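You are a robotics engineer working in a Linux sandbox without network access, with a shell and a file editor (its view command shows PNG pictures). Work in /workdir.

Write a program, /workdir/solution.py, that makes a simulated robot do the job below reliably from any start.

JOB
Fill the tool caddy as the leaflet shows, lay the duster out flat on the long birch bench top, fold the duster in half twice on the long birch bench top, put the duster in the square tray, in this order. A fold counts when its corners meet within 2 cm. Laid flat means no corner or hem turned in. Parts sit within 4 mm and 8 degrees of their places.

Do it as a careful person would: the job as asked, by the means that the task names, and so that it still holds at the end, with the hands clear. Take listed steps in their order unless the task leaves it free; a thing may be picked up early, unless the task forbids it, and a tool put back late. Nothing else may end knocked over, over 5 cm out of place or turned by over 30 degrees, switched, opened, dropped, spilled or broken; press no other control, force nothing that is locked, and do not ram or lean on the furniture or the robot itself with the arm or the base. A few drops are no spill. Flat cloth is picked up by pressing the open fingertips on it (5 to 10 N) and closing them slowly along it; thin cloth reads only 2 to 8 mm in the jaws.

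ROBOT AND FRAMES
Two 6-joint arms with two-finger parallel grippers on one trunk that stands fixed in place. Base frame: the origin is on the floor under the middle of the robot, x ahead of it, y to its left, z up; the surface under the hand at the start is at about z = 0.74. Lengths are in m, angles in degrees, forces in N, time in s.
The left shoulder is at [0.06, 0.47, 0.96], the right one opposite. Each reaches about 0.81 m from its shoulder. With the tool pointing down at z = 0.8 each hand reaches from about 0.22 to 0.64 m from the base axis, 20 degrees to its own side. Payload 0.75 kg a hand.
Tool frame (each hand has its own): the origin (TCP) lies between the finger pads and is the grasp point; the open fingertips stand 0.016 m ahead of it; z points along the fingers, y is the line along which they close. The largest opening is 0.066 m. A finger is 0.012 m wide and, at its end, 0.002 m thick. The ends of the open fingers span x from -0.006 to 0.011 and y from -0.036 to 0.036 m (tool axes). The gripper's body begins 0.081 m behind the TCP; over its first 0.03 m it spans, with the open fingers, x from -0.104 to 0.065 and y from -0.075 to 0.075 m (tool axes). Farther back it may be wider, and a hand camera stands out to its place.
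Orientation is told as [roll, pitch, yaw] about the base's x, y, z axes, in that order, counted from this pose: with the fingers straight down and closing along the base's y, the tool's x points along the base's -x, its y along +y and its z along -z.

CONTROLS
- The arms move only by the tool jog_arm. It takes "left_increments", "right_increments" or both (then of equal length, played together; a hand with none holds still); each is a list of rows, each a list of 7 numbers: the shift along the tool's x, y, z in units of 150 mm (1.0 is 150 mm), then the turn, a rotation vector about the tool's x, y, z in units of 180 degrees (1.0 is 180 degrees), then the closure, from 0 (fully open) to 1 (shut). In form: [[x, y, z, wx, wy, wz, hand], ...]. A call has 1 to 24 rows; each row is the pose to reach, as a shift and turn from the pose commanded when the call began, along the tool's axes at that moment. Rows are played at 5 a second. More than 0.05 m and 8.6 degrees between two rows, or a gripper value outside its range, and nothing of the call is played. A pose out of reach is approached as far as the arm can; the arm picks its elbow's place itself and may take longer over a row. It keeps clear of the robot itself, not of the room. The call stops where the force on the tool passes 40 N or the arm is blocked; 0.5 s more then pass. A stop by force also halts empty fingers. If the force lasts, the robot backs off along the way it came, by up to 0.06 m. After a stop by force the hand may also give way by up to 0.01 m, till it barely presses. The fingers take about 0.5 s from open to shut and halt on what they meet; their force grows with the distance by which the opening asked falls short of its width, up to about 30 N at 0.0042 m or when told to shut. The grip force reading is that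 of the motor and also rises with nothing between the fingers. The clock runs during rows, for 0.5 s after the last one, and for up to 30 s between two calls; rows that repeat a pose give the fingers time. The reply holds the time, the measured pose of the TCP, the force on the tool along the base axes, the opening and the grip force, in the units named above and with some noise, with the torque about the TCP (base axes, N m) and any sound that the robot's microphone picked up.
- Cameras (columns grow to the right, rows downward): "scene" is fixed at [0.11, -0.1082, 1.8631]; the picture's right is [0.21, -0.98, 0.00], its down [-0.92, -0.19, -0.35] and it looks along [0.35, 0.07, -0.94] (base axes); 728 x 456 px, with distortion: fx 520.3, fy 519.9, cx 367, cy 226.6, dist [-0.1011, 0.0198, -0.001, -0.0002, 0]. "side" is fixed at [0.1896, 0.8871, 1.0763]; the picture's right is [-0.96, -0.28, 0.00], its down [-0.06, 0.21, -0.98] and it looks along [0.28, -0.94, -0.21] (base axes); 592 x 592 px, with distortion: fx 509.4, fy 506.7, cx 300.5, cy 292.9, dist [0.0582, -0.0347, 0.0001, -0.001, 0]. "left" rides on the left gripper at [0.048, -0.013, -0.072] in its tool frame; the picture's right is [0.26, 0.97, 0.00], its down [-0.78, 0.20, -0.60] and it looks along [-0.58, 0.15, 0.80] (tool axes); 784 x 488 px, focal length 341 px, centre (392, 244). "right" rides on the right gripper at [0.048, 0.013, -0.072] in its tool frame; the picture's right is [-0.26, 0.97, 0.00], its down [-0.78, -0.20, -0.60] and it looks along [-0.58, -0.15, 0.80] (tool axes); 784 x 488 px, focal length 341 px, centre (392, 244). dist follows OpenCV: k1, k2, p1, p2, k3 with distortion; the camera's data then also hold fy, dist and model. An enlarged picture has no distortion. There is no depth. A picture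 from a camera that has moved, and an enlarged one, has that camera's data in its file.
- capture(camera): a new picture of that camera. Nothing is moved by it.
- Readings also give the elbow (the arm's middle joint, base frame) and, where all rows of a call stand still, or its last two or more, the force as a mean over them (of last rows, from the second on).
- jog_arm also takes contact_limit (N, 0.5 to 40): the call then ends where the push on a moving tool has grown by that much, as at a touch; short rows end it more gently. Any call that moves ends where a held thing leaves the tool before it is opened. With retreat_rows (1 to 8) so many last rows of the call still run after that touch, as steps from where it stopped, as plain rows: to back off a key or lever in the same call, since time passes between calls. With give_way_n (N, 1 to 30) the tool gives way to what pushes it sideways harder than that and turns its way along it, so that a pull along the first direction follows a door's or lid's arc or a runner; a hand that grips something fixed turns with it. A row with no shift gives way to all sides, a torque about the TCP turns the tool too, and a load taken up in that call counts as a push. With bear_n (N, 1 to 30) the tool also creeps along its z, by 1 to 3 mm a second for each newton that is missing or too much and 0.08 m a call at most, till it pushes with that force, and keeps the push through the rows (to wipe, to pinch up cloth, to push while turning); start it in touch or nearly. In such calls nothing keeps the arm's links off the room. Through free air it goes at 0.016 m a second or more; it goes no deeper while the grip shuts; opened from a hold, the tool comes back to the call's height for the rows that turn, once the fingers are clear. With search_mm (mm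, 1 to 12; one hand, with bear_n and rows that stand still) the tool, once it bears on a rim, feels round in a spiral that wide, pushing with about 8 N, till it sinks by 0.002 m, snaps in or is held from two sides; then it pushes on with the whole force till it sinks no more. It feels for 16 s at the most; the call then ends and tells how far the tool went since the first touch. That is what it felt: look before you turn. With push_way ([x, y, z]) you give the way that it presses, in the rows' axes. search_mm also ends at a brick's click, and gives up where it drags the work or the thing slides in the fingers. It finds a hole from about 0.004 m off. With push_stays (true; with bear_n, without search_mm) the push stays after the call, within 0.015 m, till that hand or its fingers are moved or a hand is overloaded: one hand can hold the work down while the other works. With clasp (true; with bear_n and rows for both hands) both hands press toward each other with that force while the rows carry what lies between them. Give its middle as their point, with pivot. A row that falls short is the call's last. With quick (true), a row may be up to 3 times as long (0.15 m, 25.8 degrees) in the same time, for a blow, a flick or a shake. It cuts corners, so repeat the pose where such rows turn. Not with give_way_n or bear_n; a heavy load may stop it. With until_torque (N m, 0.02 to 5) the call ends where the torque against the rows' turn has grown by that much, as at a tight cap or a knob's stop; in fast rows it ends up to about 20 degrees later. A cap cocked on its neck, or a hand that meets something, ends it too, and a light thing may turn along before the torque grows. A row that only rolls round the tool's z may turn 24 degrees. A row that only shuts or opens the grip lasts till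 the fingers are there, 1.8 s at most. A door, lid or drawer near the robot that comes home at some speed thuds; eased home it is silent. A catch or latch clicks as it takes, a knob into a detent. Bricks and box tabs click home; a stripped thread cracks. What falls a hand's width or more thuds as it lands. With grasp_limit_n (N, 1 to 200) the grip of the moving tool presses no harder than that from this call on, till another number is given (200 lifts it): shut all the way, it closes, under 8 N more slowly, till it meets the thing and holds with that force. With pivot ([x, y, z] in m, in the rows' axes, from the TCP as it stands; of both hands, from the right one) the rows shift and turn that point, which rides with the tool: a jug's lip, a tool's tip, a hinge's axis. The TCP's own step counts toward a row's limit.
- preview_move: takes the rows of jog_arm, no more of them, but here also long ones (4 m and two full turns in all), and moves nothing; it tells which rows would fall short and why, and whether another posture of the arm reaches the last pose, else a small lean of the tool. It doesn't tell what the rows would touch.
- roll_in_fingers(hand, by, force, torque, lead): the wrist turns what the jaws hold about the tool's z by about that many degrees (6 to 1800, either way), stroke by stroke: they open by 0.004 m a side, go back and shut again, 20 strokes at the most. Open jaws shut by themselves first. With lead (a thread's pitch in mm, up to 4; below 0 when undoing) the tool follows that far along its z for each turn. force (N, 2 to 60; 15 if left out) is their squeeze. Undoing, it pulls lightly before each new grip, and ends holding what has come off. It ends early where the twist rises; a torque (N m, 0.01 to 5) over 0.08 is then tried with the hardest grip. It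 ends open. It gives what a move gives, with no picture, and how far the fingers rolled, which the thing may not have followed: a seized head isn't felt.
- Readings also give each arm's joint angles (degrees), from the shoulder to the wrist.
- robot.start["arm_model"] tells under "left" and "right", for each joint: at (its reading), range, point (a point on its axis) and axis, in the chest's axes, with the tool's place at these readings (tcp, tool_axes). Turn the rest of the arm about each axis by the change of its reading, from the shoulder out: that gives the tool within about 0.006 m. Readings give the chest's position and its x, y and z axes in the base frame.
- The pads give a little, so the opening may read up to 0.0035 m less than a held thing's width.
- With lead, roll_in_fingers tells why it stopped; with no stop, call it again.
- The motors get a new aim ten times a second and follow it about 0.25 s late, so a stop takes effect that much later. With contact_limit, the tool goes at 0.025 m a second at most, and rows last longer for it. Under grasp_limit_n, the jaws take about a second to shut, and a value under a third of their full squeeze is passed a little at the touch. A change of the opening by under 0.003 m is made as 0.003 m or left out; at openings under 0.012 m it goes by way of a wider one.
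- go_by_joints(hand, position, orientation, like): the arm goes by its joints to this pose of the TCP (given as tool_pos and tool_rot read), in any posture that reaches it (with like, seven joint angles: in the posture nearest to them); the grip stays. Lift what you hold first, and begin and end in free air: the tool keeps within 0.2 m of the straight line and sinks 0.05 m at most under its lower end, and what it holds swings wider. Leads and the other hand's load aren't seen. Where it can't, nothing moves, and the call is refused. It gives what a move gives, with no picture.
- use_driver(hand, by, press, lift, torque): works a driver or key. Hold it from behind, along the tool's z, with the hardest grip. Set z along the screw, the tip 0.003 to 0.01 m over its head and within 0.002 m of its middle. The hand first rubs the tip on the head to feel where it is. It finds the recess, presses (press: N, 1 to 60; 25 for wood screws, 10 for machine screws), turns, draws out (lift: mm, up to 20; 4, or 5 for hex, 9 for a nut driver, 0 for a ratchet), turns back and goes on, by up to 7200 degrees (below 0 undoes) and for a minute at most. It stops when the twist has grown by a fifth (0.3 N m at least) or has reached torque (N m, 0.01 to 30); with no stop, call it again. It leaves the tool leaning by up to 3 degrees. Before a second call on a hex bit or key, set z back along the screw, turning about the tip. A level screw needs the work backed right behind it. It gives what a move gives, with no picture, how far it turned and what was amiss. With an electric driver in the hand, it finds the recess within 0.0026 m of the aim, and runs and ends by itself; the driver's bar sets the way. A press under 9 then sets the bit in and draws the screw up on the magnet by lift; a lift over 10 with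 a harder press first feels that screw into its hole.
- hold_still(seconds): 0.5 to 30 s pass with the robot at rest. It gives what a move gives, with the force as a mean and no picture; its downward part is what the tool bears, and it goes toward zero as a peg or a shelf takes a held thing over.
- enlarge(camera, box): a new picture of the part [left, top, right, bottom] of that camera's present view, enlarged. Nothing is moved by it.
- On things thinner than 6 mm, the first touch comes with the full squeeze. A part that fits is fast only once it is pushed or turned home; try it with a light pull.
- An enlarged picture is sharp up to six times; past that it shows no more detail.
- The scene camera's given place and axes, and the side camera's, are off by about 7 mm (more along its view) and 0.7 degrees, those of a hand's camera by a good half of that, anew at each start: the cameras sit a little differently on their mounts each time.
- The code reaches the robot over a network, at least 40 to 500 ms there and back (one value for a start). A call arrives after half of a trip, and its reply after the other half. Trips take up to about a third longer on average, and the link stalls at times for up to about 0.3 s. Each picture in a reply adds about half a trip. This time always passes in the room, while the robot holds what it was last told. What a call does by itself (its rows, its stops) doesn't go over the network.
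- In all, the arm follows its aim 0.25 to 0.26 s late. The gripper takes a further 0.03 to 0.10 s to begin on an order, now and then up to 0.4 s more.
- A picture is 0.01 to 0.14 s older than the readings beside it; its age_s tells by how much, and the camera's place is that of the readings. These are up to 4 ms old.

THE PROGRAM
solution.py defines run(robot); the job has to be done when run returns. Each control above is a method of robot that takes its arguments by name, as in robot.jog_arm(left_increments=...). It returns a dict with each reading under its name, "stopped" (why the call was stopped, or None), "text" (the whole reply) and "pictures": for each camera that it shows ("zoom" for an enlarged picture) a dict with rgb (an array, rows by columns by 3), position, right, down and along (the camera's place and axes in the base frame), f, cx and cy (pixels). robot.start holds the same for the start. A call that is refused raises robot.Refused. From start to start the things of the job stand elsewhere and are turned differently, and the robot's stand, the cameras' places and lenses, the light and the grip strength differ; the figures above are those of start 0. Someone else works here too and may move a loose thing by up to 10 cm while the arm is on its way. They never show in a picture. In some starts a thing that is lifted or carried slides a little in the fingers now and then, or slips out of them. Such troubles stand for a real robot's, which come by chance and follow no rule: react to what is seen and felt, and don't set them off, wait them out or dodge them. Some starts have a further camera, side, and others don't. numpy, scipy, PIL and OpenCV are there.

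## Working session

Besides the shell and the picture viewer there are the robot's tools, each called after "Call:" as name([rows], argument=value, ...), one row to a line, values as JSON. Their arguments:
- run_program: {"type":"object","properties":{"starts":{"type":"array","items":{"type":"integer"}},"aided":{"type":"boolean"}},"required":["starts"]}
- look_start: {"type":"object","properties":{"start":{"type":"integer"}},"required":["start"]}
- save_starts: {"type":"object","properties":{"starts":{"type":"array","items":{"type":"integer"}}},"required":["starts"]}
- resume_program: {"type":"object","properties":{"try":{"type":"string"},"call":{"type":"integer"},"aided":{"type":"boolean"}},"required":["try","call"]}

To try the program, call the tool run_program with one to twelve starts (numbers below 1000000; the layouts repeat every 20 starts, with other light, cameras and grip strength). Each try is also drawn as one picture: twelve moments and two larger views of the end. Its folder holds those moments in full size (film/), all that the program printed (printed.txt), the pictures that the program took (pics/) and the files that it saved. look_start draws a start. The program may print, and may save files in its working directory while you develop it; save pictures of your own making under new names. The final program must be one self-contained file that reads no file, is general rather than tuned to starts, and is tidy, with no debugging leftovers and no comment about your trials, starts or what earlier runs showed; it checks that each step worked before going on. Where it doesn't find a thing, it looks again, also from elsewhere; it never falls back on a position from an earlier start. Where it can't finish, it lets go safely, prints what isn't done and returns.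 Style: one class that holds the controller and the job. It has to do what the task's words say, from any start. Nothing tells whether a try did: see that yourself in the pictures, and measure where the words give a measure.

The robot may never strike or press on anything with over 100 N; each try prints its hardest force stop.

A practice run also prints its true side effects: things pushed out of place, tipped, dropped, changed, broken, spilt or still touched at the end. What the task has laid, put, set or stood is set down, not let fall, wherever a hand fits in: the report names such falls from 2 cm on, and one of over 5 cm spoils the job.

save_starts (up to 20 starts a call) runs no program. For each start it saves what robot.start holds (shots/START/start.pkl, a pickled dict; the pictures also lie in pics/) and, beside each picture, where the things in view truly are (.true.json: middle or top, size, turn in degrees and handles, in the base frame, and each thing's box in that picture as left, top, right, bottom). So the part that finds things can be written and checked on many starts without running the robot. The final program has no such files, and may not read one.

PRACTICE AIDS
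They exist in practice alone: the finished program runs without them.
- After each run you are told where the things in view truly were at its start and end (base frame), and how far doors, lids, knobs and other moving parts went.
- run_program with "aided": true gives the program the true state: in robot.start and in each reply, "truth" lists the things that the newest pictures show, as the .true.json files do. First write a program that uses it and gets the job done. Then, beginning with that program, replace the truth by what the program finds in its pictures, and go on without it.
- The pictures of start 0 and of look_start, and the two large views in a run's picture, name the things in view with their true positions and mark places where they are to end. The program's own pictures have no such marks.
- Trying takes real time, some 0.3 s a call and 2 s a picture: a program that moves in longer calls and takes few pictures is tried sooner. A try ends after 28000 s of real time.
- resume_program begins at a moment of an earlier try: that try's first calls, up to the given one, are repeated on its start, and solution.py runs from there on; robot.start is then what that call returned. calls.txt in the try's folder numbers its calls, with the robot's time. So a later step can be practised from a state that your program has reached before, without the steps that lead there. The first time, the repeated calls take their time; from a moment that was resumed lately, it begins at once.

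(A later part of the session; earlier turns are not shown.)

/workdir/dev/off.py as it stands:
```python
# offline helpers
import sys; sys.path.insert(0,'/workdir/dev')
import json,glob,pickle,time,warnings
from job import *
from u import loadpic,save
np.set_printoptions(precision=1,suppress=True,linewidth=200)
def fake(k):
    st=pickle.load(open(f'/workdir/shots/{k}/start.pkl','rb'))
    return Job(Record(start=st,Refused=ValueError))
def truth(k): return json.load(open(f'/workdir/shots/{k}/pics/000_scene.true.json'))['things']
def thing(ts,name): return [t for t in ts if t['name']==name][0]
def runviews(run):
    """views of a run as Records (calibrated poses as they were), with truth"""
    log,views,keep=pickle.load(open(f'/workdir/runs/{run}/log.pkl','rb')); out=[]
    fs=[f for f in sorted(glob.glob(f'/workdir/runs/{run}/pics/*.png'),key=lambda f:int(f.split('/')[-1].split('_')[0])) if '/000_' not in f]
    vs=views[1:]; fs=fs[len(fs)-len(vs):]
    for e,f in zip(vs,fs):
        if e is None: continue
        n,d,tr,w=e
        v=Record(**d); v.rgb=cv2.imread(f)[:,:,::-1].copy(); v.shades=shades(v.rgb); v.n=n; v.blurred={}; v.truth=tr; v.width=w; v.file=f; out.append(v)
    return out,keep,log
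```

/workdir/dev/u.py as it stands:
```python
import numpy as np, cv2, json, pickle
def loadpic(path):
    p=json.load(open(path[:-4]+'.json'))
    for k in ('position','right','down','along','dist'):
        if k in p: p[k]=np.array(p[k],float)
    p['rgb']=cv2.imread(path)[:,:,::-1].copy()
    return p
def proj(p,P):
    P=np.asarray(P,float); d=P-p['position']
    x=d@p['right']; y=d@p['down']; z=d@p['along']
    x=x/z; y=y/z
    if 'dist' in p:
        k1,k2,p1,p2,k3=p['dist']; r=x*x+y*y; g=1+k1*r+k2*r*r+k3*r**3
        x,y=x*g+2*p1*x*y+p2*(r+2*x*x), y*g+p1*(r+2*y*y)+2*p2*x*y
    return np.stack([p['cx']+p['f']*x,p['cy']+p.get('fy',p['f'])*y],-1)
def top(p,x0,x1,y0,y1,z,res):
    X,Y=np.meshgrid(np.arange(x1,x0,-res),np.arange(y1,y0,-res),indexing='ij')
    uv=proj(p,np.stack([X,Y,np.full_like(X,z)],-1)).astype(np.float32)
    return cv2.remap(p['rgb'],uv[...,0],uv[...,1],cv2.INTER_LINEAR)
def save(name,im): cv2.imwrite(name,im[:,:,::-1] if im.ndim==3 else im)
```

```bash
cd /workdir && cat parts/40_caddy.py; cat dev/exp.py; cat build.py; cat solution.py
```

```text
    # ---- Filling the caddy ----

    def floor(self, points):
        """The height of the caddy, the board or the bench under points."""
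        return np.select([(np.abs(carry(np.linalg.inv(pose), points)[..., :2]) < size[:2] / 2).all(-1)
                          for pose, size in ((self.caddy, CADDY), (self.board, BOARD + 0.01))],
                         [CADDY_TOP, BOARD_TOP], BENCH)

    def gripper(self, width):
        """Points on the outside of the gripper, in the tool's frame."""
        fingers = [(x, side * (width / 2 + out), FINGERTIP - back)
                   for back in np.linspace(0, 0.07, 9) for side in (-1, 1)
                   for x in np.linspace(-0.004 - 0.35 * back, 0.007 + 0.3 * back, 3)
                   for out in (0, 0.001 + 0.36 * back)]
        gap = product([0], np.linspace(-width / 2, width / 2, 7), [FINGERTIP])
        rail = product((-0.024, 0.034), np.linspace(-0.08, 0.08, 9), (-0.068, -0.1))
        camera = product((0.04, 0.07), (-0.027, 0, 0.027), (-0.066, -0.098))
        motor = product((-0.12, -0.09, -0.06), (-0.025, 0, 0.025), (-0.09, -0.14))
        wrist = [0.055 * spoke - back * UP for spoke in circle(8) for back in (0.15, 0.24)]
        return np.array([*fingers, *gap, *rail, *camera, *motor, *wrist])

    def clearance(self, points, name=None):
        """How far sets of points stay from all that stands on the bench but the named part."""
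        caddy, board, tray = (carry(np.linalg.inv(pose), points) for pose in (self.caddy, self.board, self.tray))
        heights = points[..., 2]
        gaps = [np.maximum((np.abs(caddy[..., :2]) - CADDY[:2] / 2).max(-1), heights - CADDY_TOP + 0.003),
                np.maximum((np.abs(board[..., :2]) - BOARD[:2] / 2).max(-1), heights - BOARD_TOP + 0.003),
                np.maximum(np.abs(np.abs(tray[..., :2]).max(-1) - 0.111) - 0.005, heights - BENCH - TRAY[2]),
                heights - BENCH + 0.012, 0.165 - caddy[..., 0],
                np.maximum(points[..., 0] - STAND[0], heights - STAND[1])]
        for other, pose in self.parts.items():
            for height, radius, material in PARTS[other] * (other != name):
                middle = carry(pose, height * UP)
                gaps.append(np.maximum(
                    length(points[..., :2] - middle[:2]) - radius * (1.3 if material == "cream" else 1),
                    points[..., 2] - middle[2] - radius * length(pose[2, :2])))
        return np.min(gaps, axis=(0, -1))

    def best_stance(self, hand, name, poses, width):
        """Of some tool poses, the one that is most easily reached from above, and its cost."""
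        easy = [(min(self.slack(hand, pose, shifted(pose, 0.07 * UP)), 0.25), pose) for pose in poses]
        easy = [(slack, pose) for slack, pose in easy if slack > 0.0]
        if not easy:
            return np.inf, None
        points = self.gripper(width)
        room = self.clearance(np.array([carry(pose, points) for _, pose in easy]), name)
        costs = [np.inf if gap < 0.001 else 4 * max(0.0, 1 - gap / 0.014) ** 2 + 2 * (1 - slack / 0.25) ** 2
                 + 0.1 * self.inverse(hand, pose)[5] ** 2 for gap, (slack, pose) in zip(room, easy)]
        return min(costs), easy[np.argmin(costs)][1]

    def plan_transfer(self, name, goals, leans):
        """The best hand and grip for taking a part from where it is to one of some poses."""
        part, radius = self.parts[name], self.shapes[name].radius
        spins = [spin(angle * DEGREE) for angle in range(0, 360, 90 if name == "dropper" else 15)]
        lying = part[2, 2] < 0.7
        plans = []
        for hand, lean, drop in product(HANDS, np.array(leans) * DEGREE, (0.014, 0.004) if lying else [0]):
            grip = frame((GRIP_HEIGHT - drop) * UP, pointing(0, lean))
            if lying:
                spare = radius - 0.005 - FINGERTIP * abs(np.sin(lean))
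                grip = shifted(grip, [np.sign(lean) * min(0, spare), 0, 0])
            starts = [part @ turned @ grip for turned in ([spin(0), spin(np.pi)] if lying else spins)]
            cost, start = self.best_stance(hand, name, starts, 2 * radius + 0.016)
            if cost < np.inf:
                ends = [goal @ turned @ grip for goal in goals for turned in spins]
                more, end = self.best_stance(hand, name, ends, 2 * radius + 0.012)
                if end is not None:
                    plans.append(Record(cost=cost + more + 5 * (abs(lean) - 0.17) ** 2 - 100 * drop,
                                        hand=hand, name=name, width=2 * radius, start=start,
                                        goal=end @ np.linalg.inv(start) @ part))
        return min((plan for plan in plans if plan.cost < np.inf), key=lambda plan: plan.cost, default=None)

    def free_spots(self, name):
        """Places on the board where a part can be stood clear of the others."""
        spots = carry(self.board, ground((-0.125, -0.1), (0.02, 0.101), 0, 0.04).reshape(-1, 3))
        room = self.clearance((spots + 0.016 * UP)[:, None], name)
        return [frame(spot) for spot in spots[room > 0.0175]]

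    def holds(self, plan):
        return abs(self.opening(plan.hand) + 0.001 - plan.width) < 0.004

    def pick(self, plan):
        """Look at the part from just above, and take it if it is still as planned."""
        hand, name, part = plan.hand, plan.name, self.parts[plan.name]
        self.closure[hand] = 1 - (plan.width + 0.016) / FULL_OPENING
        over = shifted(plan.start, UP * (0.035 + (self.shapes[name].height - GRIP_HEIGHT) * part[2, 2]))
        if self.travel({hand: self.eased(hand, over)}, 0.9):
            return False
        seen = self.refine_resting(self.look(hand), name, part, 0.004, 14)
        self.say('hover', name, round(seen.score, 2), difference(part, seen.pose) * 1000)
        if part[2, 2] < 0.7 and seen.score < 0.45:
            seen.pose = part  # The duster may hide a lying part from the hand's camera.
        elif seen.score < 0.28 or length(seen.pose[:3, 3] - part[:3, 3]) > 0.012:
            return False
        start = seen.pose @ np.linalg.inv(part) @ plan.start
        self.move({hand: [shifted(start, UP * (self.pose(hand)[2, 3] - start[2, 3] - 0.01)),
                          shifted(start, 0.02 * UP)]}, stride=0.012)
        if self.lower(hand, np.zeros(3), start[:3, 3], 0.0012, 0.004) > 0.008:
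            return False
        plan.held = np.linalg.inv(self.pose(hand)) @ seen.pose
        plan.held[1, 3] -= carry(plan.held, GRIP_HEIGHT * UP)[1]
        self.set_opening([hand], 0, 3, grasp_limit_n=22)
        return self.holds(plan)

    def see_held(self, plan):
        """Measure how the part sits in the fingers; gives the picture, or None if it is not seen there."""
        view, tool = self.look(plan.hand), self.pose(plan.hand)
        doubt = np.array([0.002, 0.0008, 0.002, 0.015, 0.05, 0.015])
        seen = self.refine(view, plan.name, tool @ plan.held, tool, doubt, 24)
        held = np.linalg.inv(tool) @ seen.pose
        self.say('held', plan.name, round(seen.score, 2), difference(plan.held, held) * 1000)
        if seen.score < 0.2:
            return None
        plan.held = held
        return view

    def tool_for(self, plan, height):
        """The tool pose that holds the part upright, so high over its goal."""
        return shifted(plan.goal, height * UP) @ np.linalg.inv(plan.held)

    def insert(self, plan):
        """Bring the held part over its hole, aim by the hand's camera, and lower it to the bottom."""
        hand, name = plan.hand, plan.name
        self.move({hand: self.route(hand, self.tool_for(plan, HOLE_DEPTH + 0.025), 0.9)}, stride=0.025)
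        for _ in range(6):
            self.move({hand: self.tool_for(plan, HOLE_DEPTH + 0.012)}, stride=0.008)
            view = self.holds(plan) and self.see_held(plan)
            if not view:
                return False
            rings = self.fit_rings(view, doubt=(0.002, 0.004))
            seat = self.seat(name)[:3, 3]
            if rings:
                seat = carry(view.pose @ np.linalg.inv(self.caddy @ rings.pose), seat)
            self.say('rings', rings and rings.rings, (seat - self.seat(name)[:3, 3]) * 1000)
            plan.goal = frame(seat, plan.goal[:3, :3])
            miss = difference(plan.goal, self.pose(hand) @ plan.held)
            self.check('over', plan)
            if length(miss[:2]) > 0.006 or length(miss[3:]) > 2.5 * DEGREE:
                continue
            left = self.lower(hand, plan.held[:3, 3], seat, 0.0006, HOLE_DEPTH)
            self.check(f'lowered {left * 1000:.1f}', plan)
            if left < 0.008:
                return True
            self.move({hand: shifted(self.pose(hand), UP * (HOLE_DEPTH + 0.008 - left))}, stride=0.008)
        return False

    def release(self, plan):
        self.set_opening([plan.hand], plan.width + 0.012, 3)
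        self.move({plan.hand: self.eased(plan.hand, shifted(self.pose(plan.hand), 0.065 * UP))}, stride=0.015)

    def stand(self, plan):
        """Stand the held part upright at the plan's goal."""
        hand = plan.hand
        self.move({hand: self.route(hand, self.tool_for(plan, 0.025), 0.9)}, stride=0.025)
        if self.holds(plan):
            self.check('stand', plan)
            self.lower(hand, plan.held[:3, 3], plan.goal[:3, 3] - 0.003 * UP, 0.003)
            self.check('stood', plan)

    def fit_part(self, name):
        """One attempt to put a part in its hole, or else to stand it where it can be taken better."""
        plan = None
        if self.parts[name][2, 2] > 0.7:
            plan = self.plan_transfer(name, [self.seat(name)], range(0, 33, 4))
        direct = plan is not None
        plan = plan or self.plan_transfer(name, self.free_spots(name), [-65, -55, -45, 0, 20, 45, 55, 65])
        self.say('plan', name, direct, plan and (plan.hand, round(plan.cost, 1)))
        if plan is None:
            return
        if self.pick(plan):
            if not direct:
                self.stand(plan)
            elif not self.insert(plan) and self.holds(plan):
                plan.goal = self.parts[name]
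                self.stand(plan)
            self.parts[name] = plan.goal
        self.release(plan)

    def fill_caddy(self):
        attempts = dict.fromkeys(PARTS, 0)
        while True:
            self.survey()
            name = next((name for name in PARTS if not self.seated(name)), None)
            if name is None:
                return
            attempts[name] += 1
            if attempts[name] > 8:
                raise RuntimeError(f"the {name} " + ("did not go in" if name in self.parts else "was not found"))
            if name in self.parts:
                self.fit_part(name)
import sys,time,pickle,traceback
from job import *
import job
np.set_printoptions(precision=1,suppress=True,linewidth=200)
class Exp(Job):
    """experiment wrapper: logs calls, keeps truth"""
    shut=1; squeeze=25
    def __init__(s,robot,resume=None,closure=None):
        s.n=0; s.t0=time.time(); s.log=[]; s.truth={}; s.views=[]; s.note(robot.start)
        if resume is None:
            super().__init__(robot); s.sidepic=robot.start['pictures'].get('side'); return
        s.robot=robot; s.state=robot.start; s.restore(resume); s.sightings=[]; s.views=[None]
        if not hasattr(s,'sidepic'): s.sidepic=pickle.load(open(f"/workdir/shots/{resume.split('start')[1].split('/')[0]}/start.pkl",'rb'))['pictures']['side']
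        s.smoothed=[]; s.pleats={}; s.released=getattr(s,'released',[]); s.misses=0; s.choose_ground()
        if 'left_tool_pos' not in s.state: s.call('hold_still',seconds=.5)
        for h in HANDS:
            s.lead[h]=np.zeros(6); s.lead[h][1:3]=s.strain(h); s.closure[h]=1. if s.opening(h)<.012 else 1-s.opening(h)/FULL_OPENING
    def note(s,r):
        if r.get('truth'):
            s.all=r['truth']
            for t in r['truth']: s.truth[t['name']]=t
    def call(s,control,**kw):
        r=super().call(control,**kw); s.n+=1; s.note(r)
        s.log.append((control,kw,{k:v for k,v in r.items() if k not in('pictures','text')}))
        if r.get('stopped') and 'contact_limit' not in kw: s.say('STOP',r['stopped'])
        return r
    def view(s,camera,picture):
        v=super().view(camera,picture)
        s.views.append((s.n,{k:x for k,x in vars(v).items() if k not in('rgb','shades','blurred')},getattr(s,'all',None),s.state.get(camera+'_gripper_width'))); return v
    def say(s,*a):
        with open('out.txt','a') as f: print(f"[{s.n} {s.state['clock']:.0f}s {time.time()-s.t0:.0f}r]",*a,file=f)
    def keep(s):
        return {k:v for k,v in vars(s).items() if k not in('robot','state','log','views','n','t0','truth','all','sightings')}
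    def mark(s,name):
        pickle.dump((s.n,s.keep()),open(name+'.pkl','wb')); s.say('MARK',name)
    def restore(s,path):
        n,d=pickle.load(open(path,'rb')); vars(s).update(d); s.n=n
    def dump(s): pickle.dump((s.log,s.views,s.keep()),open('log.pkl','wb'))
    def prep(s): s.prepare()
    def go(s,f):
        try: f(s)
        except Exception as e: s.say(" < ".join(f"{f.name}:{f.lineno}" for f in traceback.extract_tb(e.__traceback__)[::-1][:7]),repr(e)); print('EXC',repr(e)[:150])
        s.dump()
    def prepare(s):
        super().prepare()
        c=np.array(s.truth['tool caddy']['centre']); s.tc=frame(at_height(c,CADDY_TOP))
        s.fix=s.caddy@np.linalg.inv(s.tc); s.choose_ground()
        s.say('cal',len(s.sightings),s.fix[:3,3]*1000,*[np.degrees(s.offsets[h]) for h in HANDS]); s.mark('cal')
    def check(s,tag,plan):
        ts=[t for t in s.all if any(k in t['name'] for k in('tube','dropper','punch'))]
        P=s.pose(plan.hand)@plan.held; mid=carry(P,s.shapes[plan.name].height/2*UP); t=min(ts,key=lambda t:length(np.array(t['centre'])-mid))
        hole=np.array(s.truth['tool caddy']['centre'])+turn(np.radians(s.truth['tool caddy']['yaw']+90)*UP)@[*HOLES[plan.name],0]; hole[2]=.759
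        e=mid-plan.goal[:3,3]; tr=np.array(t['centre'])-hole
        s.say(tag,'foot',(P[:3,3]-plan.goal[:3,3])*1000,'est-true',(e-tr)*1000,'tilt',round(np.degrees(np.arccos(P[2,2])),1),t['tilt'],'yaw',t['yaw'],'F',s.state[plan.hand+'_wrist_force'])
    def survey(s):
        old=dict(s.parts); super().survey()
        T=parts_of(s.all,s.fix); s.say('survey',*[f"{n[:3]}:"+('LOST' if n not in s.parts else 'IN' if s.seated(n) else ('lie' if s.parts[n][2,2]<.7 else '')+(f"{length(carry(s.parts[n],.034*UP)-carry(T[n],.034*UP))*1000:.0f}" if n in T else '?')) for n in PARTS],s.truth['tool caddy']['centre'],s.truth['tool caddy']['yaw'])
    def pinched(s,p):
        d=length(s.corners()-p.point); s.say('pinch',p.hand,'corner',d.argmin(),round(d.min()*1000),'lean',f'{np.degrees(np.arccos(-p.pose[2,2])):.0f}/{np.degrees(wrapped(p.yaw-p.along)):.0f}','w',round(s.opening(p.hand)*1000,1))
    def corners(s): return carry(s.fix,s.truth['duster']['own_corners'])
    def see_cloth(s,*a):
        c=super().see_cloth(*a); s.draw(c.view,'held' if s.pleats else 'see',c,a[0] if a and a[0] is not None else ()); return c
    def snap(s,tag=''):
        m=carry(s.fix,s.truth['duster']['centre']) if not s.pleats else at_height(s.fingertip(list(s.pleats)[0]),BENCH)+[.04,.06,0]; v=s.look_down(m[:2]-.22,m[:2]+.22); s.draw(v,tag,None,m)
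    def draw(s,v,tag,c=None,mid=()):
        m=s.origin; lo,hi=m[:2]-(.04,.36),m[:2]+(.40,.03)
        if len(mid): lo,hi=mid[:2]-(.22,.195),mid[:2]+(.22,.195)
        g=ground(lo,hi,BENCH+.003,.001)[::-1,::-1]
        t=np.ascontiguousarray(np.nan_to_num(sample(v.rgb.astype(np.float32),project(v,g))).astype(np.uint8))
        px=lambda p:(int((g[0,0,1]-p[1])*1000),int((g[0,0,0]-p[0])*1000))
        if c:
            for q in c.tips: cv2.line(t,px(q.point),px(q.point+.016*q.inward),(0,0,255),1); cv2.putText(t,f'{q.angle:.0f}/{q.trust*10:.0f}',px(q.point-.012*q.inward),0,.45,(0,0,255),1)
        msg=[tag,c and round(c.share,2)]
        if 'duster' in s.truth:
            d=s.truth['duster']
            for i,p in enumerate(s.corners()): cv2.circle(t,px(p),2,(255,0,0),-1); cv2.putText(t,str(i),px(p-[.004,.004,0]),0,.5,(255,0,0),1)
            msg+=['open',d['lies_open'],'top',d['top_z'],((s.corners()-m)*[1000,-1000,1000]).round().astype(int).tolist()]
        if c: msg+=['quad',((c.corners-m)[:,:2]*[1000,-1000]).round().astype(int).tolist(),'sides',(c.sides*1000).round().astype(int),'gaps',(c.gaps*1000).round().astype(int)]
        cv2.imwrite(f's{s.n:03d}_{tag}.png',t[:,:,::-1]); s.say(*msg)
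    def hand(s,h,tag=''):
        v=s.look(h); c=project(v,s.fingertip(h)).astype(int); im=v.rgb[max(0,c[1]-110):c[1]+150,max(0,c[0]-130):c[0]+130]
        cv2.imwrite(f's{s.n:03d}_{h[0]}{tag}.png',im[:,:,::-1])
    def tails(s,tag=''):
        C=s.corners(); s.say(tag,*[f"{h[0]} tip {((s.fingertip(h)-s.origin)*[1000,-1000,1000]).round()} corner {((C[length(C-s.fingertip(h)).argmin()]-s.fingertip(h))*[1000,-1000,1000]).round()}" for h in s.pleats])
    def variant(s):
        n=int(open('/workdir/v/n').read()); open('/workdir/v/n','w').write(str(n+1)); s.say('VARIANT',n); return n
    def rep(s,h,tag=''): s.say(tag,h,s.fingertip(h)*1000,'F',s.state[h+'_wrist_force'],'w',s.opening(h),s.state[h+'_finger_force'],s.state['stopped'])
    def side(s,tag=''):
        p=s.sidepic
        if p is None or not getattr(s,'sides',False): return
        from u import proj
        c=s.caddy[:3,3]; uv=proj(p,np.array([[x,c[1]-y,z] for x in (c[0]-.27,c[0]+.12) for y in (.28,.4) for z in (.73,1.17)]))
        box=np.clip(np.r_[uv.min(0),uv.max(0)],0,591).astype(int).tolist()
        r=s.robot.enlarge(camera='side',box=box); s.note(r); z=r['pictures']['zoom']['rgb']; s.n+=1; s.views.append(None)
        if 'duster' in s.truth: s.say('side',tag,((s.corners()-s.origin)*[1000,-1000,1000]).round().astype(int).tolist())
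        k=440/max(z.shape); cv2.imwrite(f's{s.n:03d}_side_{tag}.png',cv2.resize(z,None,fx=k,fy=k,interpolation=cv2.INTER_AREA)[:,:,::-1])
COL=['black','blue','red','yellow']
def parts_of(ts,fix=np.eye(4)):
    out={}; tubes=[t for t in ts if t['name']=='parts tube']
    if len(tubes)<4: tubes=[]
    for n,t in list(zip([c+' tube' for c in COL],tubes))+[(n,t) for t in ts for n in('dropper','punch') if n in t['name']]:
        R=turn([0,0,np.radians(t['yaw'])])
        if t['tilt']>45: R=np.array([[0,1,0],[0,0,-1],[-1,0,0.]])
        out[n]=fix@frame(np.array(t['centre'])-R[:,2]*t['size'][2]/2,R)
    return out
def closeup(s,q,tag,size=.045):
    """scene close-up round a point, with true corners"""
    v=s.look_down(q[:2]-size-.01,q[:2]+size+.01); cell=size*2/225
    g=ground(q[:2]-size,q[:2]+size,BENCH+.003,cell)[::-1,::-1]
    t=np.ascontiguousarray(np.nan_to_num(sample(v.rgb.astype(np.float32),project(v,g))).astype(np.uint8))[:225,:225].copy()
    for i,p in enumerate(s.corners()):
        px=(int((g[0,0,1]-p[1])/cell),int((g[0,0,0]-p[0])/cell)); cv2.circle(t,px,2,(255,0,0),-1); cv2.putText(t,f'{i} z{(p[2]-BENCH)*1000:.0f}',px,0,.45,(255,0,0),1)
    cv2.imwrite(f's{s.n:03d}_c{tag}.png',t[:,:,::-1]); s.say('closeup',tag,((s.corners()-s.origin)*[1000,-1000,1000]).round().astype(int).tolist(),s.truth['duster']['lies_open'])
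Exp.closeup=closeup
def meet(s,tag=''):
    C=s.corners(); D=length(C[:,None]-C)*1000
    s.say('MEET',tag,*[f'{a}{b}:{D[a,b]:.0f}' for a in range(4) for b in range(a) if D[a,b]<120],'open',s.truth['duster']['lies_open'],((C-s.origin)*[1000,-1000,1000]).round().astype(int).tolist())
Exp.meet=meet
def auto(robot,*pats):
    """the Exp resumed from the mark whose clock matches"""
    import glob,re
    for pat in pats:
        for f in sorted(glob.glob(f'/workdir/runs/{pat}/out.txt')):
            for m in re.finditer(r'\[(\d+) (\d+)s \d+r\] MARK (\w+)',open(f).read()):
                if abs(int(m[2])-robot.start['clock'])<2.5: return Exp(robot,f.replace('out.txt',m[3]+'.pkl'))
    raise RuntimeError('no mark')
def peek(s,h,q,yaws,tag):
    """hand-camera close-ups of a point from several headings"""
    for yaw in yaws:
        for lean in (0,-15,15,-30,30):
            A=pointing(np.radians(yaw),np.radians(lean)); P=frame(at_height(q,BENCH+.05)+.045*at_height(A[:,0],0),A)
            if s.slack(h,P)>0: break
        else: continue
        s.closure[h]=0.; s.move({h:s.route(h,P,.86)})
        v=s.look(h); c=project(v,at_height(q,BENCH+.005)); box=np.clip(np.r_[c-95,c+95],0,[783,487,783,487]).astype(int).tolist()
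        z=s.view(h,s.call('enlarge',camera=h,box=box)['pictures']['zoom']); im=z.rgb.copy()
        for i,p in enumerate(s.corners()):
            px=tuple(project(z,p).astype(int).tolist())
            if max(map(abs,px))<2000: cv2.circle(im,px,4,(255,0,0),-1); cv2.putText(im,str(i),px,0,1,(255,0,0),2)
        cv2.imwrite(f's{s.n:03d}_peek{tag}{yaw}.png',im[:,:,::-1])
    s.meet(tag)
Exp.peek=peek

def detail(s,c,tag):
    half=np.ptp(c.outline,axis=0)[:2]/2+.02; v=s.look_down(c.middle[:2]-half,c.middle[:2]+half)
    pickle.dump((tag,{k:x for k,x in vars(v).items() if k not in('shades','blurred')},{k:x for k,x in vars(c).items() if k not in('view','inside','light')},s.corners()),open(f'd{s.n:03d}_{tag}.pkl','wb'))
Exp.detail=detail

def shifts(s,tag,C0,way):
    d=(s.corners()-C0)*1000; b=d[C0[:,2].argmin()]; o=np.argsort(C0[:,2]); s.say('SH',tag,b.round().astype(int),'rel on',((d-b)@way)[o].round().astype(int),'x',((d-b)@np.cross(UP,way))[o].round().astype(int),'w',round(s.opening('right')*1000,1),s.state['right_finger_force'])
Exp.shifts=shifts
# build.py [final]: joins parts/*.py into dev/job.py (and solution.py with "final")
import glob,sys
src='\n'.join(open(f).read().rstrip('\n')+'\n' for f in sorted(glob.glob('/workdir/parts/*.py')))
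src=src.replace('\n\n\n\n','\n\n\n')
compile(src,'job.py','exec')
open('/workdir/dev/job.py','w').write(src)
if 'final' in sys.argv: open('/workdir/solution.py','w').write(src)
print(len(src.splitlines()),'lines')
import sys; sys.path.insert(0,'/workdir/dev')
from exp import *
class Late(Exception): pass
class X(Exp):
    def find_tray(s):
        if time.time()-s.t0>2750 and not s.folding: raise Late()
        return super().find_tray()
    folding=False
    def flatten(s):
        s.folding=False; c=super().flatten(); s.folding=time.time()-s.t0<2800; return c
    def meet(s,tag=''):
        if tag=='flat':
            C=s.corners(); near=np.argsort(C[:,0])[:2]; far=np.argsort(C[:,0])[2:]
            s.order=[far[C[far,1].argmax()],near[C[near,1].argmax()],near[C[near,1].argmin()],far[C[far,1].argmin()]]
        Exp.meet(s,tag)
    def tails(s,tag=''):
        super().tails(tag); s.see_cloth()
    def tug(s,point,shift,along,width,back):
        hands=sorted(HANDS,key=lambda h:length(point-s.links[h].shoulder))
        plan=next(filter(None,(s.plan_pinch(h,Grip(point,width,l),along,either_way=True) for l in (0,30) for h in hands)),None)
        if plan and s.pinch(plan,again=False):
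            h=plan.hand; p=s.fingertip(h); s.meet('tugheld'); path=[p+shift+.004*UP]
            if shift@back>.004: path=[p+shift+.02*back+.025*UP,p+shift+.008*back+.012*UP,p+shift]
            s.lead_cloth({h:path},.01); s.trim(h,FINGERTIP*UP,p+shift,.0015,3); s.say('tugged',(s.fingertip(h)-p)*1000); s.meet('tugmoved')
        s.let_go(); s.misses=0
        return bool(plan)
    def fold_away(s,cloth):
        super().fold_away(cloth); c=s.see_cloth()
        if not s.is_strip(c,.015): return
        s.meet('pre1'); s.detail(c,'pre1')
        for k in range(2):
            for own,other,t,b in((3,2,1,0),(2,3,2,3)):
                C=s.corners()[s.order]; e=at_height(C[t]-C[b],0)
                if not .007<length(e)<.04: continue
                inward=unit(c.corners[other]-c.corners[own]); back=unit(c.corners[3-own]-c.corners[own]); w=(.028,.036)[s.v%2]
                ok=s.tug(at_height(C[t],BENCH)+.038*back+.038*inward,-e,heading(inward),w,back)
                if ok:
                    s.smooth(c.corners[own]+.056*back+.036*inward,-back); s.smooth(c.corners[own]+.038*back+.038*inward,-unit(back+inward))
                c=s.see_cloth(); D=s.corners()[s.order]; s.say('TUG1',own,w,ok,e*1000,'->',(D[t]-D[b])*1000,'bottom',(D[b]-C[b])*1000); s.detail(c,'tug1')
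    def fold_across(s,cloth):
        super().fold_across(cloth); c=s.see_cloth()
        if not s.is_packet(c,.015): return
        s.meet('pre2'); s.detail(c,'pre2')
        C=s.corners()[s.order]; e=at_height(C[2:].mean(0)-C[:2].mean(0),0)-[.002,.002,0]
        if .007<length(e)<.035:
            onward=unit(c.corners[3]-c.corners[2]); inward=np.cross(UP,onward); w=(.028,.04)[s.v//2%2]
            ok=s.tug(at_height(C[3],BENCH)-.04*onward+.045*inward,-e,heading(inward),w,-onward)
            if ok: s.smooth(c.corners[3]-.06*onward+.045*inward,onward); s.smooth(c.corners[3]-.04*onward+.04*inward,unit(onward-inward))
            c=s.see_cloth(); D=s.corners()[s.order]; s.say('TUG2',w,ok,e*1000,'moved',((D-C)*1000).round().astype(int).tolist())
    def is_strip(s,c,l): return super().is_strip(c,max(l,.004))
    def is_packet(s,c,l): return super().is_packet(c,max(l,.004))
def main(s):
    s.v=s.variant(); s.prepare(); s.fill_caddy(); s.mark('caddy')
    while True:
        try: s.do_duster()
        except RuntimeError as e: s.say('TROUBLE',repr(e)); s.let_go()
        except Late: return
        s.released=[]; s.dump()
def run(robot): X(robot).go(main)
```

```bash
cd /workdir && cat t18.py; cat t13.py; cat dev/mock.py; cat t12.py
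```

```text
from t15 import *
def dark(v,c,q,cell=.0008,R=.04):
    g=ground(q[:2]-.06,q[:2]+.06,BENCH+.003,cell)
    L=np.nan_to_num(sample(v.shades,project(v,g))); L=L[...,2]-(L[...,0]+L[...,1])/3+L[...,0]/2
    s=2.
    H=[ndimage.gaussian_filter(L,s,order=o)*s*s for o in ((2,0),(1,1),(0,2))]
    r=(H[0]+H[2])/2+np.hypot((H[0]-H[2])/2,H[1])
    m=np.zeros(g.shape[:2],np.uint8); P=((c.outline[:,:2]-g[0,0,:2])/cell)[:,::-1].round().astype(np.int32); cv2.fillPoly(m,[P],1)
    loc=np.abs((g-q)@turn(c.yaw*UP))[...,:2]
    d=loc.min(-1)*m*(loc.max(-1)<R)
    return [(d*(r>th)*(r>.75*ndimage.maximum_filter(r,5))).max()*1000 for th in (.02,.03,.045)]
rows={1:[],2:[]}
for f in files('0*','raw1,pre1,f1,tug1,raw2,pre2,f2,end,t2,sq'):
    tag,v,c,C=load(f); k=1 if tag[-1]=='1' else 2
    if abs(c.share-(.49 if k==1 else .26))>.06: continue
    D=length(C[:,None]-C)*1000; E=length((C[:,None]-C)[...,:2])*1000; nm=f.split('start')[1].replace('/d',' ')[:-4]
    if k==1:
        for own,side in((3,3),(2,1)):
            o=np.argsort(length((C-c.corners[own])[:,:2]))[:2]
            if .141<c.sides[side]<.154 and c.gaps[own]<.011: rows[1].append((D[o[0],o[1]],E[o[0],o[1]],nm+'lr'[own==2],dark(v,c,c.corners[own]),c.gaps[own]*1000,c.sides[side:side+1]*1000))
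    else:
        own=length((c.corners-C.mean(0))[:,:2]).argmin()
        rows[2].append((D.max(),E.max(),nm,dark(v,c,c.corners[own]),c.gaps[own]*1000,c.sides*1000))
for k in rows:
    o=[f'{r[0]:.0f}/{r[1]:.0f} {r[2]} d{"/".join(f"{x:.0f}" for x in r[3])} g{r[4]:.0f} {r[5].round().astype(int)}' for r in sorted(rows[k],key=lambda r:r[0]) if (9 if k==1 else 0)<r[0]<31]
    for i in range(0,len(o),3): print(' | '.join(o[i:i+3]))
    print()
import glob,re,numpy as np,ast
rows=[]
for f in sorted(glob.glob('/workdir/runs/0[4-7]*/out.txt')):
    L=open(f).read().split('\n')
    for i,l in enumerate(L):
        if '] fold1 l tip' not in l: continue
        v=[np.array(list(map(float,x.split()))) for x in re.findall(r'\[([-\d. ]+)\]',l.split('] ',1)[1])]
        hems=sides=None; w=[]
        for p in L[i::-1][:25]:
            if hems is None and '] hems [' in p: hems=list(map(float,re.search(r'hems \[(.*?)\]',p)[1].split()))
            if sides is None and 'hem sides' in p: sides=list(map(float,re.search(r'sides \[(.*?)\]',p)[1].split())); break
            if '] pinch' in p: w=[p.split('corner ')[1].replace('lean ','')]+w
        ms=[]
        for p in L[i+1:i+22]:
            if 'pinch' in p or 'room' in p: break
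            if 'MEET' in p: ms.append(np.array(ast.literal_eval(p[p.index('[['):])))
        if not ms or hems is None or sides is None: continue
        for k in (0,1):
            tip,rel=v[2*k],v[2*k+1]; own=int(w[k].split()[0])
            C=ms[-1]; other=[c for c in range(4) if c!=own and abs(C[c,1]-C[own,1])<100][0]
            rows.append((hems[k],f.split('/')[3],'lr'[k],w[k],sides[k],rel,ms[0][own]-tip,C[own]-tip,C[own]-C[other]))
for r in sorted(rows,key=lambda r:r[0]): print(f'{r[0]:5.1f}',r[1][1:].replace('_start','/'),r[2],r[3],round(r[4]),'held',r[5].astype(int),'raw',r[6].astype(int)[[0,2]],'fin',r[7].astype(int)[[0,2]],'err',r[8])
# a kinematic stand-in for the robot, to catch slips in the code; pictures come from a saved run
from off import *
import os
class Mock:
    Refused=type('Refused',(Exception,),{})
    def __init__(m,k,truth):
        m.start=pickle.load(open(f'/workdir/shots/{k}/start.pkl','rb')); m.start['truth']=truth; m.s={k:v for k,v in m.start.items() if k not in('pictures',)}; m.s['stopped']=None; m.n=0
    def jog_arm(m,**kw):
        s=m.s=dict(m.s); m.n+=1
        for h in HANDS:
            rows=kw.get(h+'_increments')
            if rows is None: continue
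            R=np.array(rows); assert 1<=len(R)<=24 and (R[:,6]>=0).all() and (R[:,6]<=1).all(); json.dumps(rows)
            D=np.diff(np.vstack([np.zeros(7),R]),axis=0); assert length(D[:,:3]).max()*.15<.05 and length(D[:,3:6]).max()*180<9.6,D
            P=frame(s[h+'_tool_pos'],Rotation.from_euler('xyz',s[h+'_tool_rot'],degrees=True).as_matrix()@FINGERS_DOWN)@nudge(R[-1,:6]*np.r_[[.15]*3,[np.pi]*3])
            s[h+'_tool_pos']=P[:3,3].tolist(); s[h+'_tool_rot']=Rotation.from_matrix(P[:3,:3]@FINGERS_DOWN).as_euler('xyz',degrees=True).tolist()
            s[h+'_gripper_width']=max(.0018,(1-R[-1,6])*FULL_OPENING); s[h+'_wrist_force']=[0,0,0]; s['clock']+=len(R)*.2
        return s
    def hold_still(m,**kw): return m.s
def mock(cls,run,mark,n=None):
    """the job at a mark, seeing always the picture of call n"""
    views,keep,log=runviews(run); n0,d=pickle.load(open(f'/workdir/runs/{run}/{mark}.pkl','rb')); os.makedirs('/tmp/mock',exist_ok=True); os.chdir('/tmp/mock'); open('out.txt','w')
    v=[v for v in views if v.n<=(n or n0)][-1]; j=cls(Mock(int(run.split('start')[1])%20,v.truth)); vars(j).update(d); j.look_down=lambda a,b:j.shown; j.shown=v; j.pics={v.n:v for v in views}
    j.find_tray=j.choose_ground; j.lead={h:np.zeros(6) for h in HANDS}; return j
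import sys; sys.path.insert(0,'/workdir/dev'); sys.path.insert(0,'/workdir')
from mock import *
from solution import X
j=mock(X,'070_start100','it417'); j.open_further(j.see_cloth(),0); print(open('out.txt').read()[:1500])
j=mock(X,'070_start102','flat0'); j.v=0; c=j.see_cloth(); print(sorted(j.pics)[-6:])
j.meet('flat'); j.shown=j.pics[376]; j.note({'truth':j.shown.truth}); import job; fa=job.Job.fold_away; job.Job.fold_away=lambda s,c:None; j.fold_away(c); job.Job.fold_away=fa
j.is_packet=lambda *a:True; c=j.see_cloth(); j.fold_across(c); j.tug(j.spot(.1,.05),np.array([-.01,0,0]),1.5,.028,np.array([-1,0,0])); j.put_away(c); print(j.overhang(c)); print(open('out.txt').read()[-3500:])
j=mock(X,'070_start101','it382',444); j.stroke_out=lambda c:False; job.MOST_LAYS=1
try: j.flatten()
except RuntimeError as e: print(e)
print(open('out.txt').read()[:1000])
```

```bash
cd /workdir && grep -v "^.*over foot\|rings\|held " runs/071_start138/out.txt | cut -c1-170 | tail -32; cat dev/off.py
```

```text
[116 174s 215r] hover black tube 0.49 [ -7.9 -12.3  -0.1   0.    0.    0. ]
[120 181s 224r] caddy 0.1 [16 11 15 36 36]
[121 181s 227r] survey red:IN blu:IN bla:13 yel:0 dro:1 pun:0 [0.535, 0.08, 0.766] -90.0
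[121 181s 227r] plan black tube True ('left', np.float64(0.3))
[126 190s 236r] hover black tube 0.5 [ -7.9 -12.3  -0.    0.    0.    0. ]
[130 197s 245r] caddy 0.1 [16 11 14 36 36]
[131 197s 248r] survey red:IN blu:IN bla:13 yel:0 dro:1 pun:0 [0.535, 0.08, 0.766] -90.0
[131 197s 248r] plan black tube True ('left', np.float64(0.3))
[135 206s 258r] hover black tube 0.5 [ -8.1 -12.1  -0.3   0.    0.    0. ]
[139 213s 268r] caddy 0.1 [17 11 14 36 36]
[140 213s 271r] survey red:IN blu:IN bla:13 yel:0 dro:1 pun:0 [0.535, 0.08, 0.766] -90.0
[140 213s 271r] plan black tube True ('left', np.float64(0.3))
[144 221s 280r] hover black tube 0.5 [ -8.  -12.1  -0.4   0.    0.    0. ]
[148 228s 291r] caddy 0.2 [16 11 16 36 36]
[149 228s 294r] survey red:IN blu:IN bla:13 yel:0 dro:1 pun:0 [0.535, 0.08, 0.766] -90.0
[149 228s 294r] plan black tube True ('left', np.float64(0.3))
[153 237s 306r] hover black tube 0.49 [ -7.9 -12.1  -0.3   0.    0.    0. ]
[157 244s 315r] caddy 0.1 [17 11 13 36 36]
[158 244s 318r] survey red:IN blu:IN bla:13 yel:0 dro:1 pun:0 [0.535, 0.08, 0.766] -90.0
[158 244s 318r] plan black tube True ('left', np.float64(0.3))
[163 253s 329r] hover black tube 0.5 [ -8.2 -11.9  -0.2   0.    0.    0. ]
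[167 261s 336r] caddy 0.1 [16 11 14 36 36]
[168 261s 339r] survey red:IN blu:IN bla:13 yel:0 dro:1 pun:0 [0.535, 0.08, 0.766] -90.0
[168 261s 339r] plan black tube True ('left', np.float64(0.3))
[170 268s 346r] hover black tube 0.51 [ -8.  -12.1  -0.1   0.    0.    0. ]
[174 275s 352r] caddy 0.2 [16 11 16 36 36]
[175 275s 355r] survey red:IN blu:IN bla:13 yel:0 dro:1 pun:0 [0.535, 0.08, 0.766] -90.0
[175 275s 355r] plan black tube True ('left', np.float64(0.3))
[179 283s 364r] hover black tube 0.5 [ -8.1 -12.   -0.2   0.    0.    0. ]
[183 290s 379r] caddy 0.1 [15 11 13 36 36]
[184 290s 382r] survey red:IN blu:IN bla:13 yel:0 dro:1 pun:0 [0.535, 0.08, 0.766] -90.0
[184 290s 382r] fill_caddy:1085 < main:53 < go:41 RuntimeError('the black tube did not go in')
# offline helpers
import sys; sys.path.insert(0,'/workdir/dev')
import json,glob,pickle,time,warnings
from job import *
from u import loadpic,save
np.set_printoptions(precision=1,suppress=True,linewidth=200)
def fake(k):
    st=pickle.load(open(f'/workdir/shots/{k}/start.pkl','rb'))
    return Job(Record(start=st,Refused=ValueError))
def truth(k): return json.load(open(f'/workdir/shots/{k}/pics/000_scene.true.json'))['things']
def thing(ts,name): return [t for t in ts if t['name']==name][0]
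def runviews(run):
    """views of a run as Records (calibrated poses as they were), with truth"""
    log,views,keep=pickle.load(open(f'/workdir/runs/{run}/log.pkl','rb')); out=[]
    fs=[f for f in sorted(glob.glob(f'/workdir/runs/{run}/pics/*.png'),key=lambda f:int(f.split('/')[-1].split('_')[0])) if '/000_' not in f]
    vs=views[1:]; fs=fs[len(fs)-len(vs):]
    for e,f in zip(vs,fs):
        if e is None: continue
        n,d,tr,w=e
        v=Record(**d); v.rgb=cv2.imread(f)[:,:,::-1].copy(); v.shades=shades(v.rgb); v.n=n; v.blurred={}; v.truth=tr; v.width=w; v.file=f; out.append(v)
    return out,keep,log
```

```bash
cd /workdir && python t13.py | cut -c1-170
```

```text
  3.8 70/103 l 0 34 14/0 w 1.4 280 held [ -8 -39  -2] raw [12 -7] fin [10 -9] err [12  3  1]
  3.9 49/67 l 0 47 2/0 w 1.4 283 held [ 13 -37  -7] raw [16 -7] fin [11 -7] err [ 3 -3  0]
  5.7 70/105 r 2 41 28/0 w 1.5 279 held [ 3 33 24] raw [40 -8] fin [38 -7] err [28 -7  1]
  5.7 71/120 r 0 37 7/0 w 1.5 284 held [ 5 29 15] raw [16 -5] fin [12 -7] err [14 -2  0]
  5.8 70/114 l 3 42 2/0 w 1.5 284 held [ 12 -37  -4] raw [ 8 -4] fin [ 3 -5] err [ 4  5 -3]
  6.2 45/0 l 3 40 7/0 w 1.6 280 held [  2 -27   5] raw [3 0] fin [4 4] err [-9  3 12]
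  6.3 70/116 l 3 39 2/0 w 1.5 281 held [ 16 -29  -4] raw [3 0] fin [-6 -1] err [-3 -1  3]
  6.7 71/121 l 2 38 21/0 w 1.6 287 held [  7 -38   5] raw [12 -9] fin [ 10 -10] err [10 -1  0]
  7.2 45/0 r 0 43 7/15 w 1.6 288 held [ 2 13 24] raw [32  2] fin [29 -1] err [ 13 -15   3]
  7.6 71/132 r 1 22 28/0 w 1.5 282 held [-14  11  13] raw [54 -5] fin [53 -5] err [ 19 -11   0]
  9.8 71/120 l 3 19 7/0 w 1.5 281 held [ -6 -16  -5] raw [-8  9] fin [-4 15] err [-12   9  21]
 10.3 70/109 l 3 34 21/0 w 1.6 282 held [  6 -38   0] raw [12 -4] fin [11 -4] err [2 5 9]
 10.5 70/102 r 0 37 28/0 w 1.6 292 held [ 2 37 10] raw [ 7 -1] fin [11 -7] err [-3 -4  1]
 11.2 49/65 r 2 41 7/0 w 1.4 291 held [ 0 37  2] raw [16 -1] fin [12 -2] err [14 -3 -2]
 11.4 49/67 r 1 41 14/0 w 1.8 286 held [ 8 33 16] raw [14 -6] fin [11 -7] err [ 3 -5  0]
 11.4 49/71 l 2 37 14/0 w 1.5 283 held [  6 -24   0] raw [9 6] fin [8 2] err [ 4 -2  3]
 11.7 70/102 l 1 36 7/0 w 1.6 285 held [-11 -25  11] raw [ 3 13] fin [4 8] err [ 0  5 10]
 12.3 71/124 l 1 39 7/0 w 1.4 282 held [  5 -38   9] raw [12  1] fin [4 1] err [-6  0  7]
 12.5 70/100 r 0 36 28/0 w 1.9 279 held [ 0 12 26] raw [33  1] fin [30 -3] err [14 -7 -2]
 12.5 70/113 l 3 31 2/0 w 1.4 287 held [ -6 -24  17] raw [7 2] fin [4 1] err [-10   4   7]
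 12.5 71/124 r 2 41 28/0 w 1.9 286 held [ 9 32 -4] raw [21  2] fin [20  1] err [11 -4  5]
 13.0 70/105 l 1 28 2/0 w 1.8 283 held [ -4 -29   3] raw [ 35 -12] fin [ 39 -12] err [28 26 -3]
 13.1 71/120 l 3 38 2/0 w 1.7 282 held [ -4 -34  14] raw [ 7 12] fin [11 10] err [-3  5 18]
 13.1 71/132 l 2 30 7/0 w 1.5 291 held [ -7 -35  -2] raw [37 -3] fin [35 -3] err [34  5  5]
 13.2 47/4 r 3 27 7/15 w 1.7 280 held [-24  20   4] raw [18 25] fin [30 12] err [-2 -5 16]
 14.2 70/106 l 1 33 2/0 w 1.6 288 held [-15 -22  -5] raw [29 18] fin [29  9] err [16  9 15]
 14.5 49/78 r 1 41 2/0 w 1.7 288 held [-3 32 23] raw [-10  12] fin [42  0] err [16 -6  0]
 14.7 70/106 r 0 26 21/0 w 1.4 285 held [ 1 13 20] raw [23  7] fin [18 -4] err [ 6 -1  1]
 14.8 71/127 l 3 35 2/0 w 1.8 284 held [ -4 -21  21] raw [20 14] fin [23 -5] err [3 5 1]
 15.3 70/100 l 3 36 7/0 w 1.5 288 held [ -2 -39   6] raw [12  3] fin [6 0] err [-1  1  9]
 16.0 70/109 r 0 35 2/0 w 1.6 282 held [10 32  3] raw [16  1] fin [17 -4] err [ 2 -2  1]
 16.2 47/4 l 0 33 7/0 w 1.7 287 held [  6 -32   9] raw [ 9 -2] fin [ 9 -4] err [11 -2  2]
 17.2 71/132 l 2 33 7/0 w 1.9 281 held [  5 -29  14] raw [ 0 16] fin [41 -3] err [31 12  4]
 17.7 71/121 r 3 45 2/0 w 0.9 295 held [ 6 33 15] raw [22 -3] fin [17 -5] err [-2  0  1]
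 17.8 71/130 l 0 42 2/0 w 1.5 283 held [  7 -31   2] raw [-21   0] fin [30 -7] err [26 -1  3]
 18.1 49/78 l 2 21 21/0 w 2.0 280 held [  0 -14 -10] raw [-14  -5] fin [33  6] err [22 26 17]
 18.4 46/1 l 3 24 14/-15 w 2.6 283 held [  0 -20   9] raw [11 -8] fin [11 -9] err [-6  4  1]
 18.5 71/132 r 1 43 7/0 w 1.1 287 held [ 0 25 26] raw [21 20] fin [51 -8] err [29 -8  0]
 18.6 49/65 l 1 42 7/0 w 1.8 284 held [ -7 -31  22] raw [25  4] fin [26  2] err [2 0 6]
 18.7 71/127 r 2 32 14/0 w 1.4 286 held [-11  31  14] raw [10  9] fin [5 6] err [ 1 -3  5]
 18.9 46/1 r 0 41 2/0 w 1.8 278 held [11 37  4] raw [11 -1] fin [11  0] err [-13   3   5]
 20.0 71/120 r 0 37 28/0 w 1.7 288 held [ 6 23 23] raw [21 14] fin [33 -2] err [ 16 -17   3]
 20.1 70/103 r 1 31 2/0 w 1.4 291 held [-27  15   8] raw [-4 20] fin [4 5] err [-9 -1  7]
 21.1 70/116 r 2 38 28/0 w 1.7 281 held [ 5 29 21] raw [25 -3] fin [23 -7] err [ 6 -2  1]
 24.7 49/71 r 1 40 2/0 w 1.9 287 held [ 4 31 15] raw [41  2] fin [41  0] err [ 1 -6  5]
 26.1 70/114 r 2 38 28/0 w 1.9 290 held [ 5 34 18] raw [29 -4] fin [30 -8] err [-2  4  0]
 28.5 70/113 r 2 34 28/0 w 6.1 291 held [ 4 28 20] raw [28  0] fin [27 -5] err [ 1 -1  3]
 30.8 71/130 r 1 44 28/0 w 1.5 291 held [-3  5 36] raw [27 22] fin [-44   1] err [-84 -61   8]
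```

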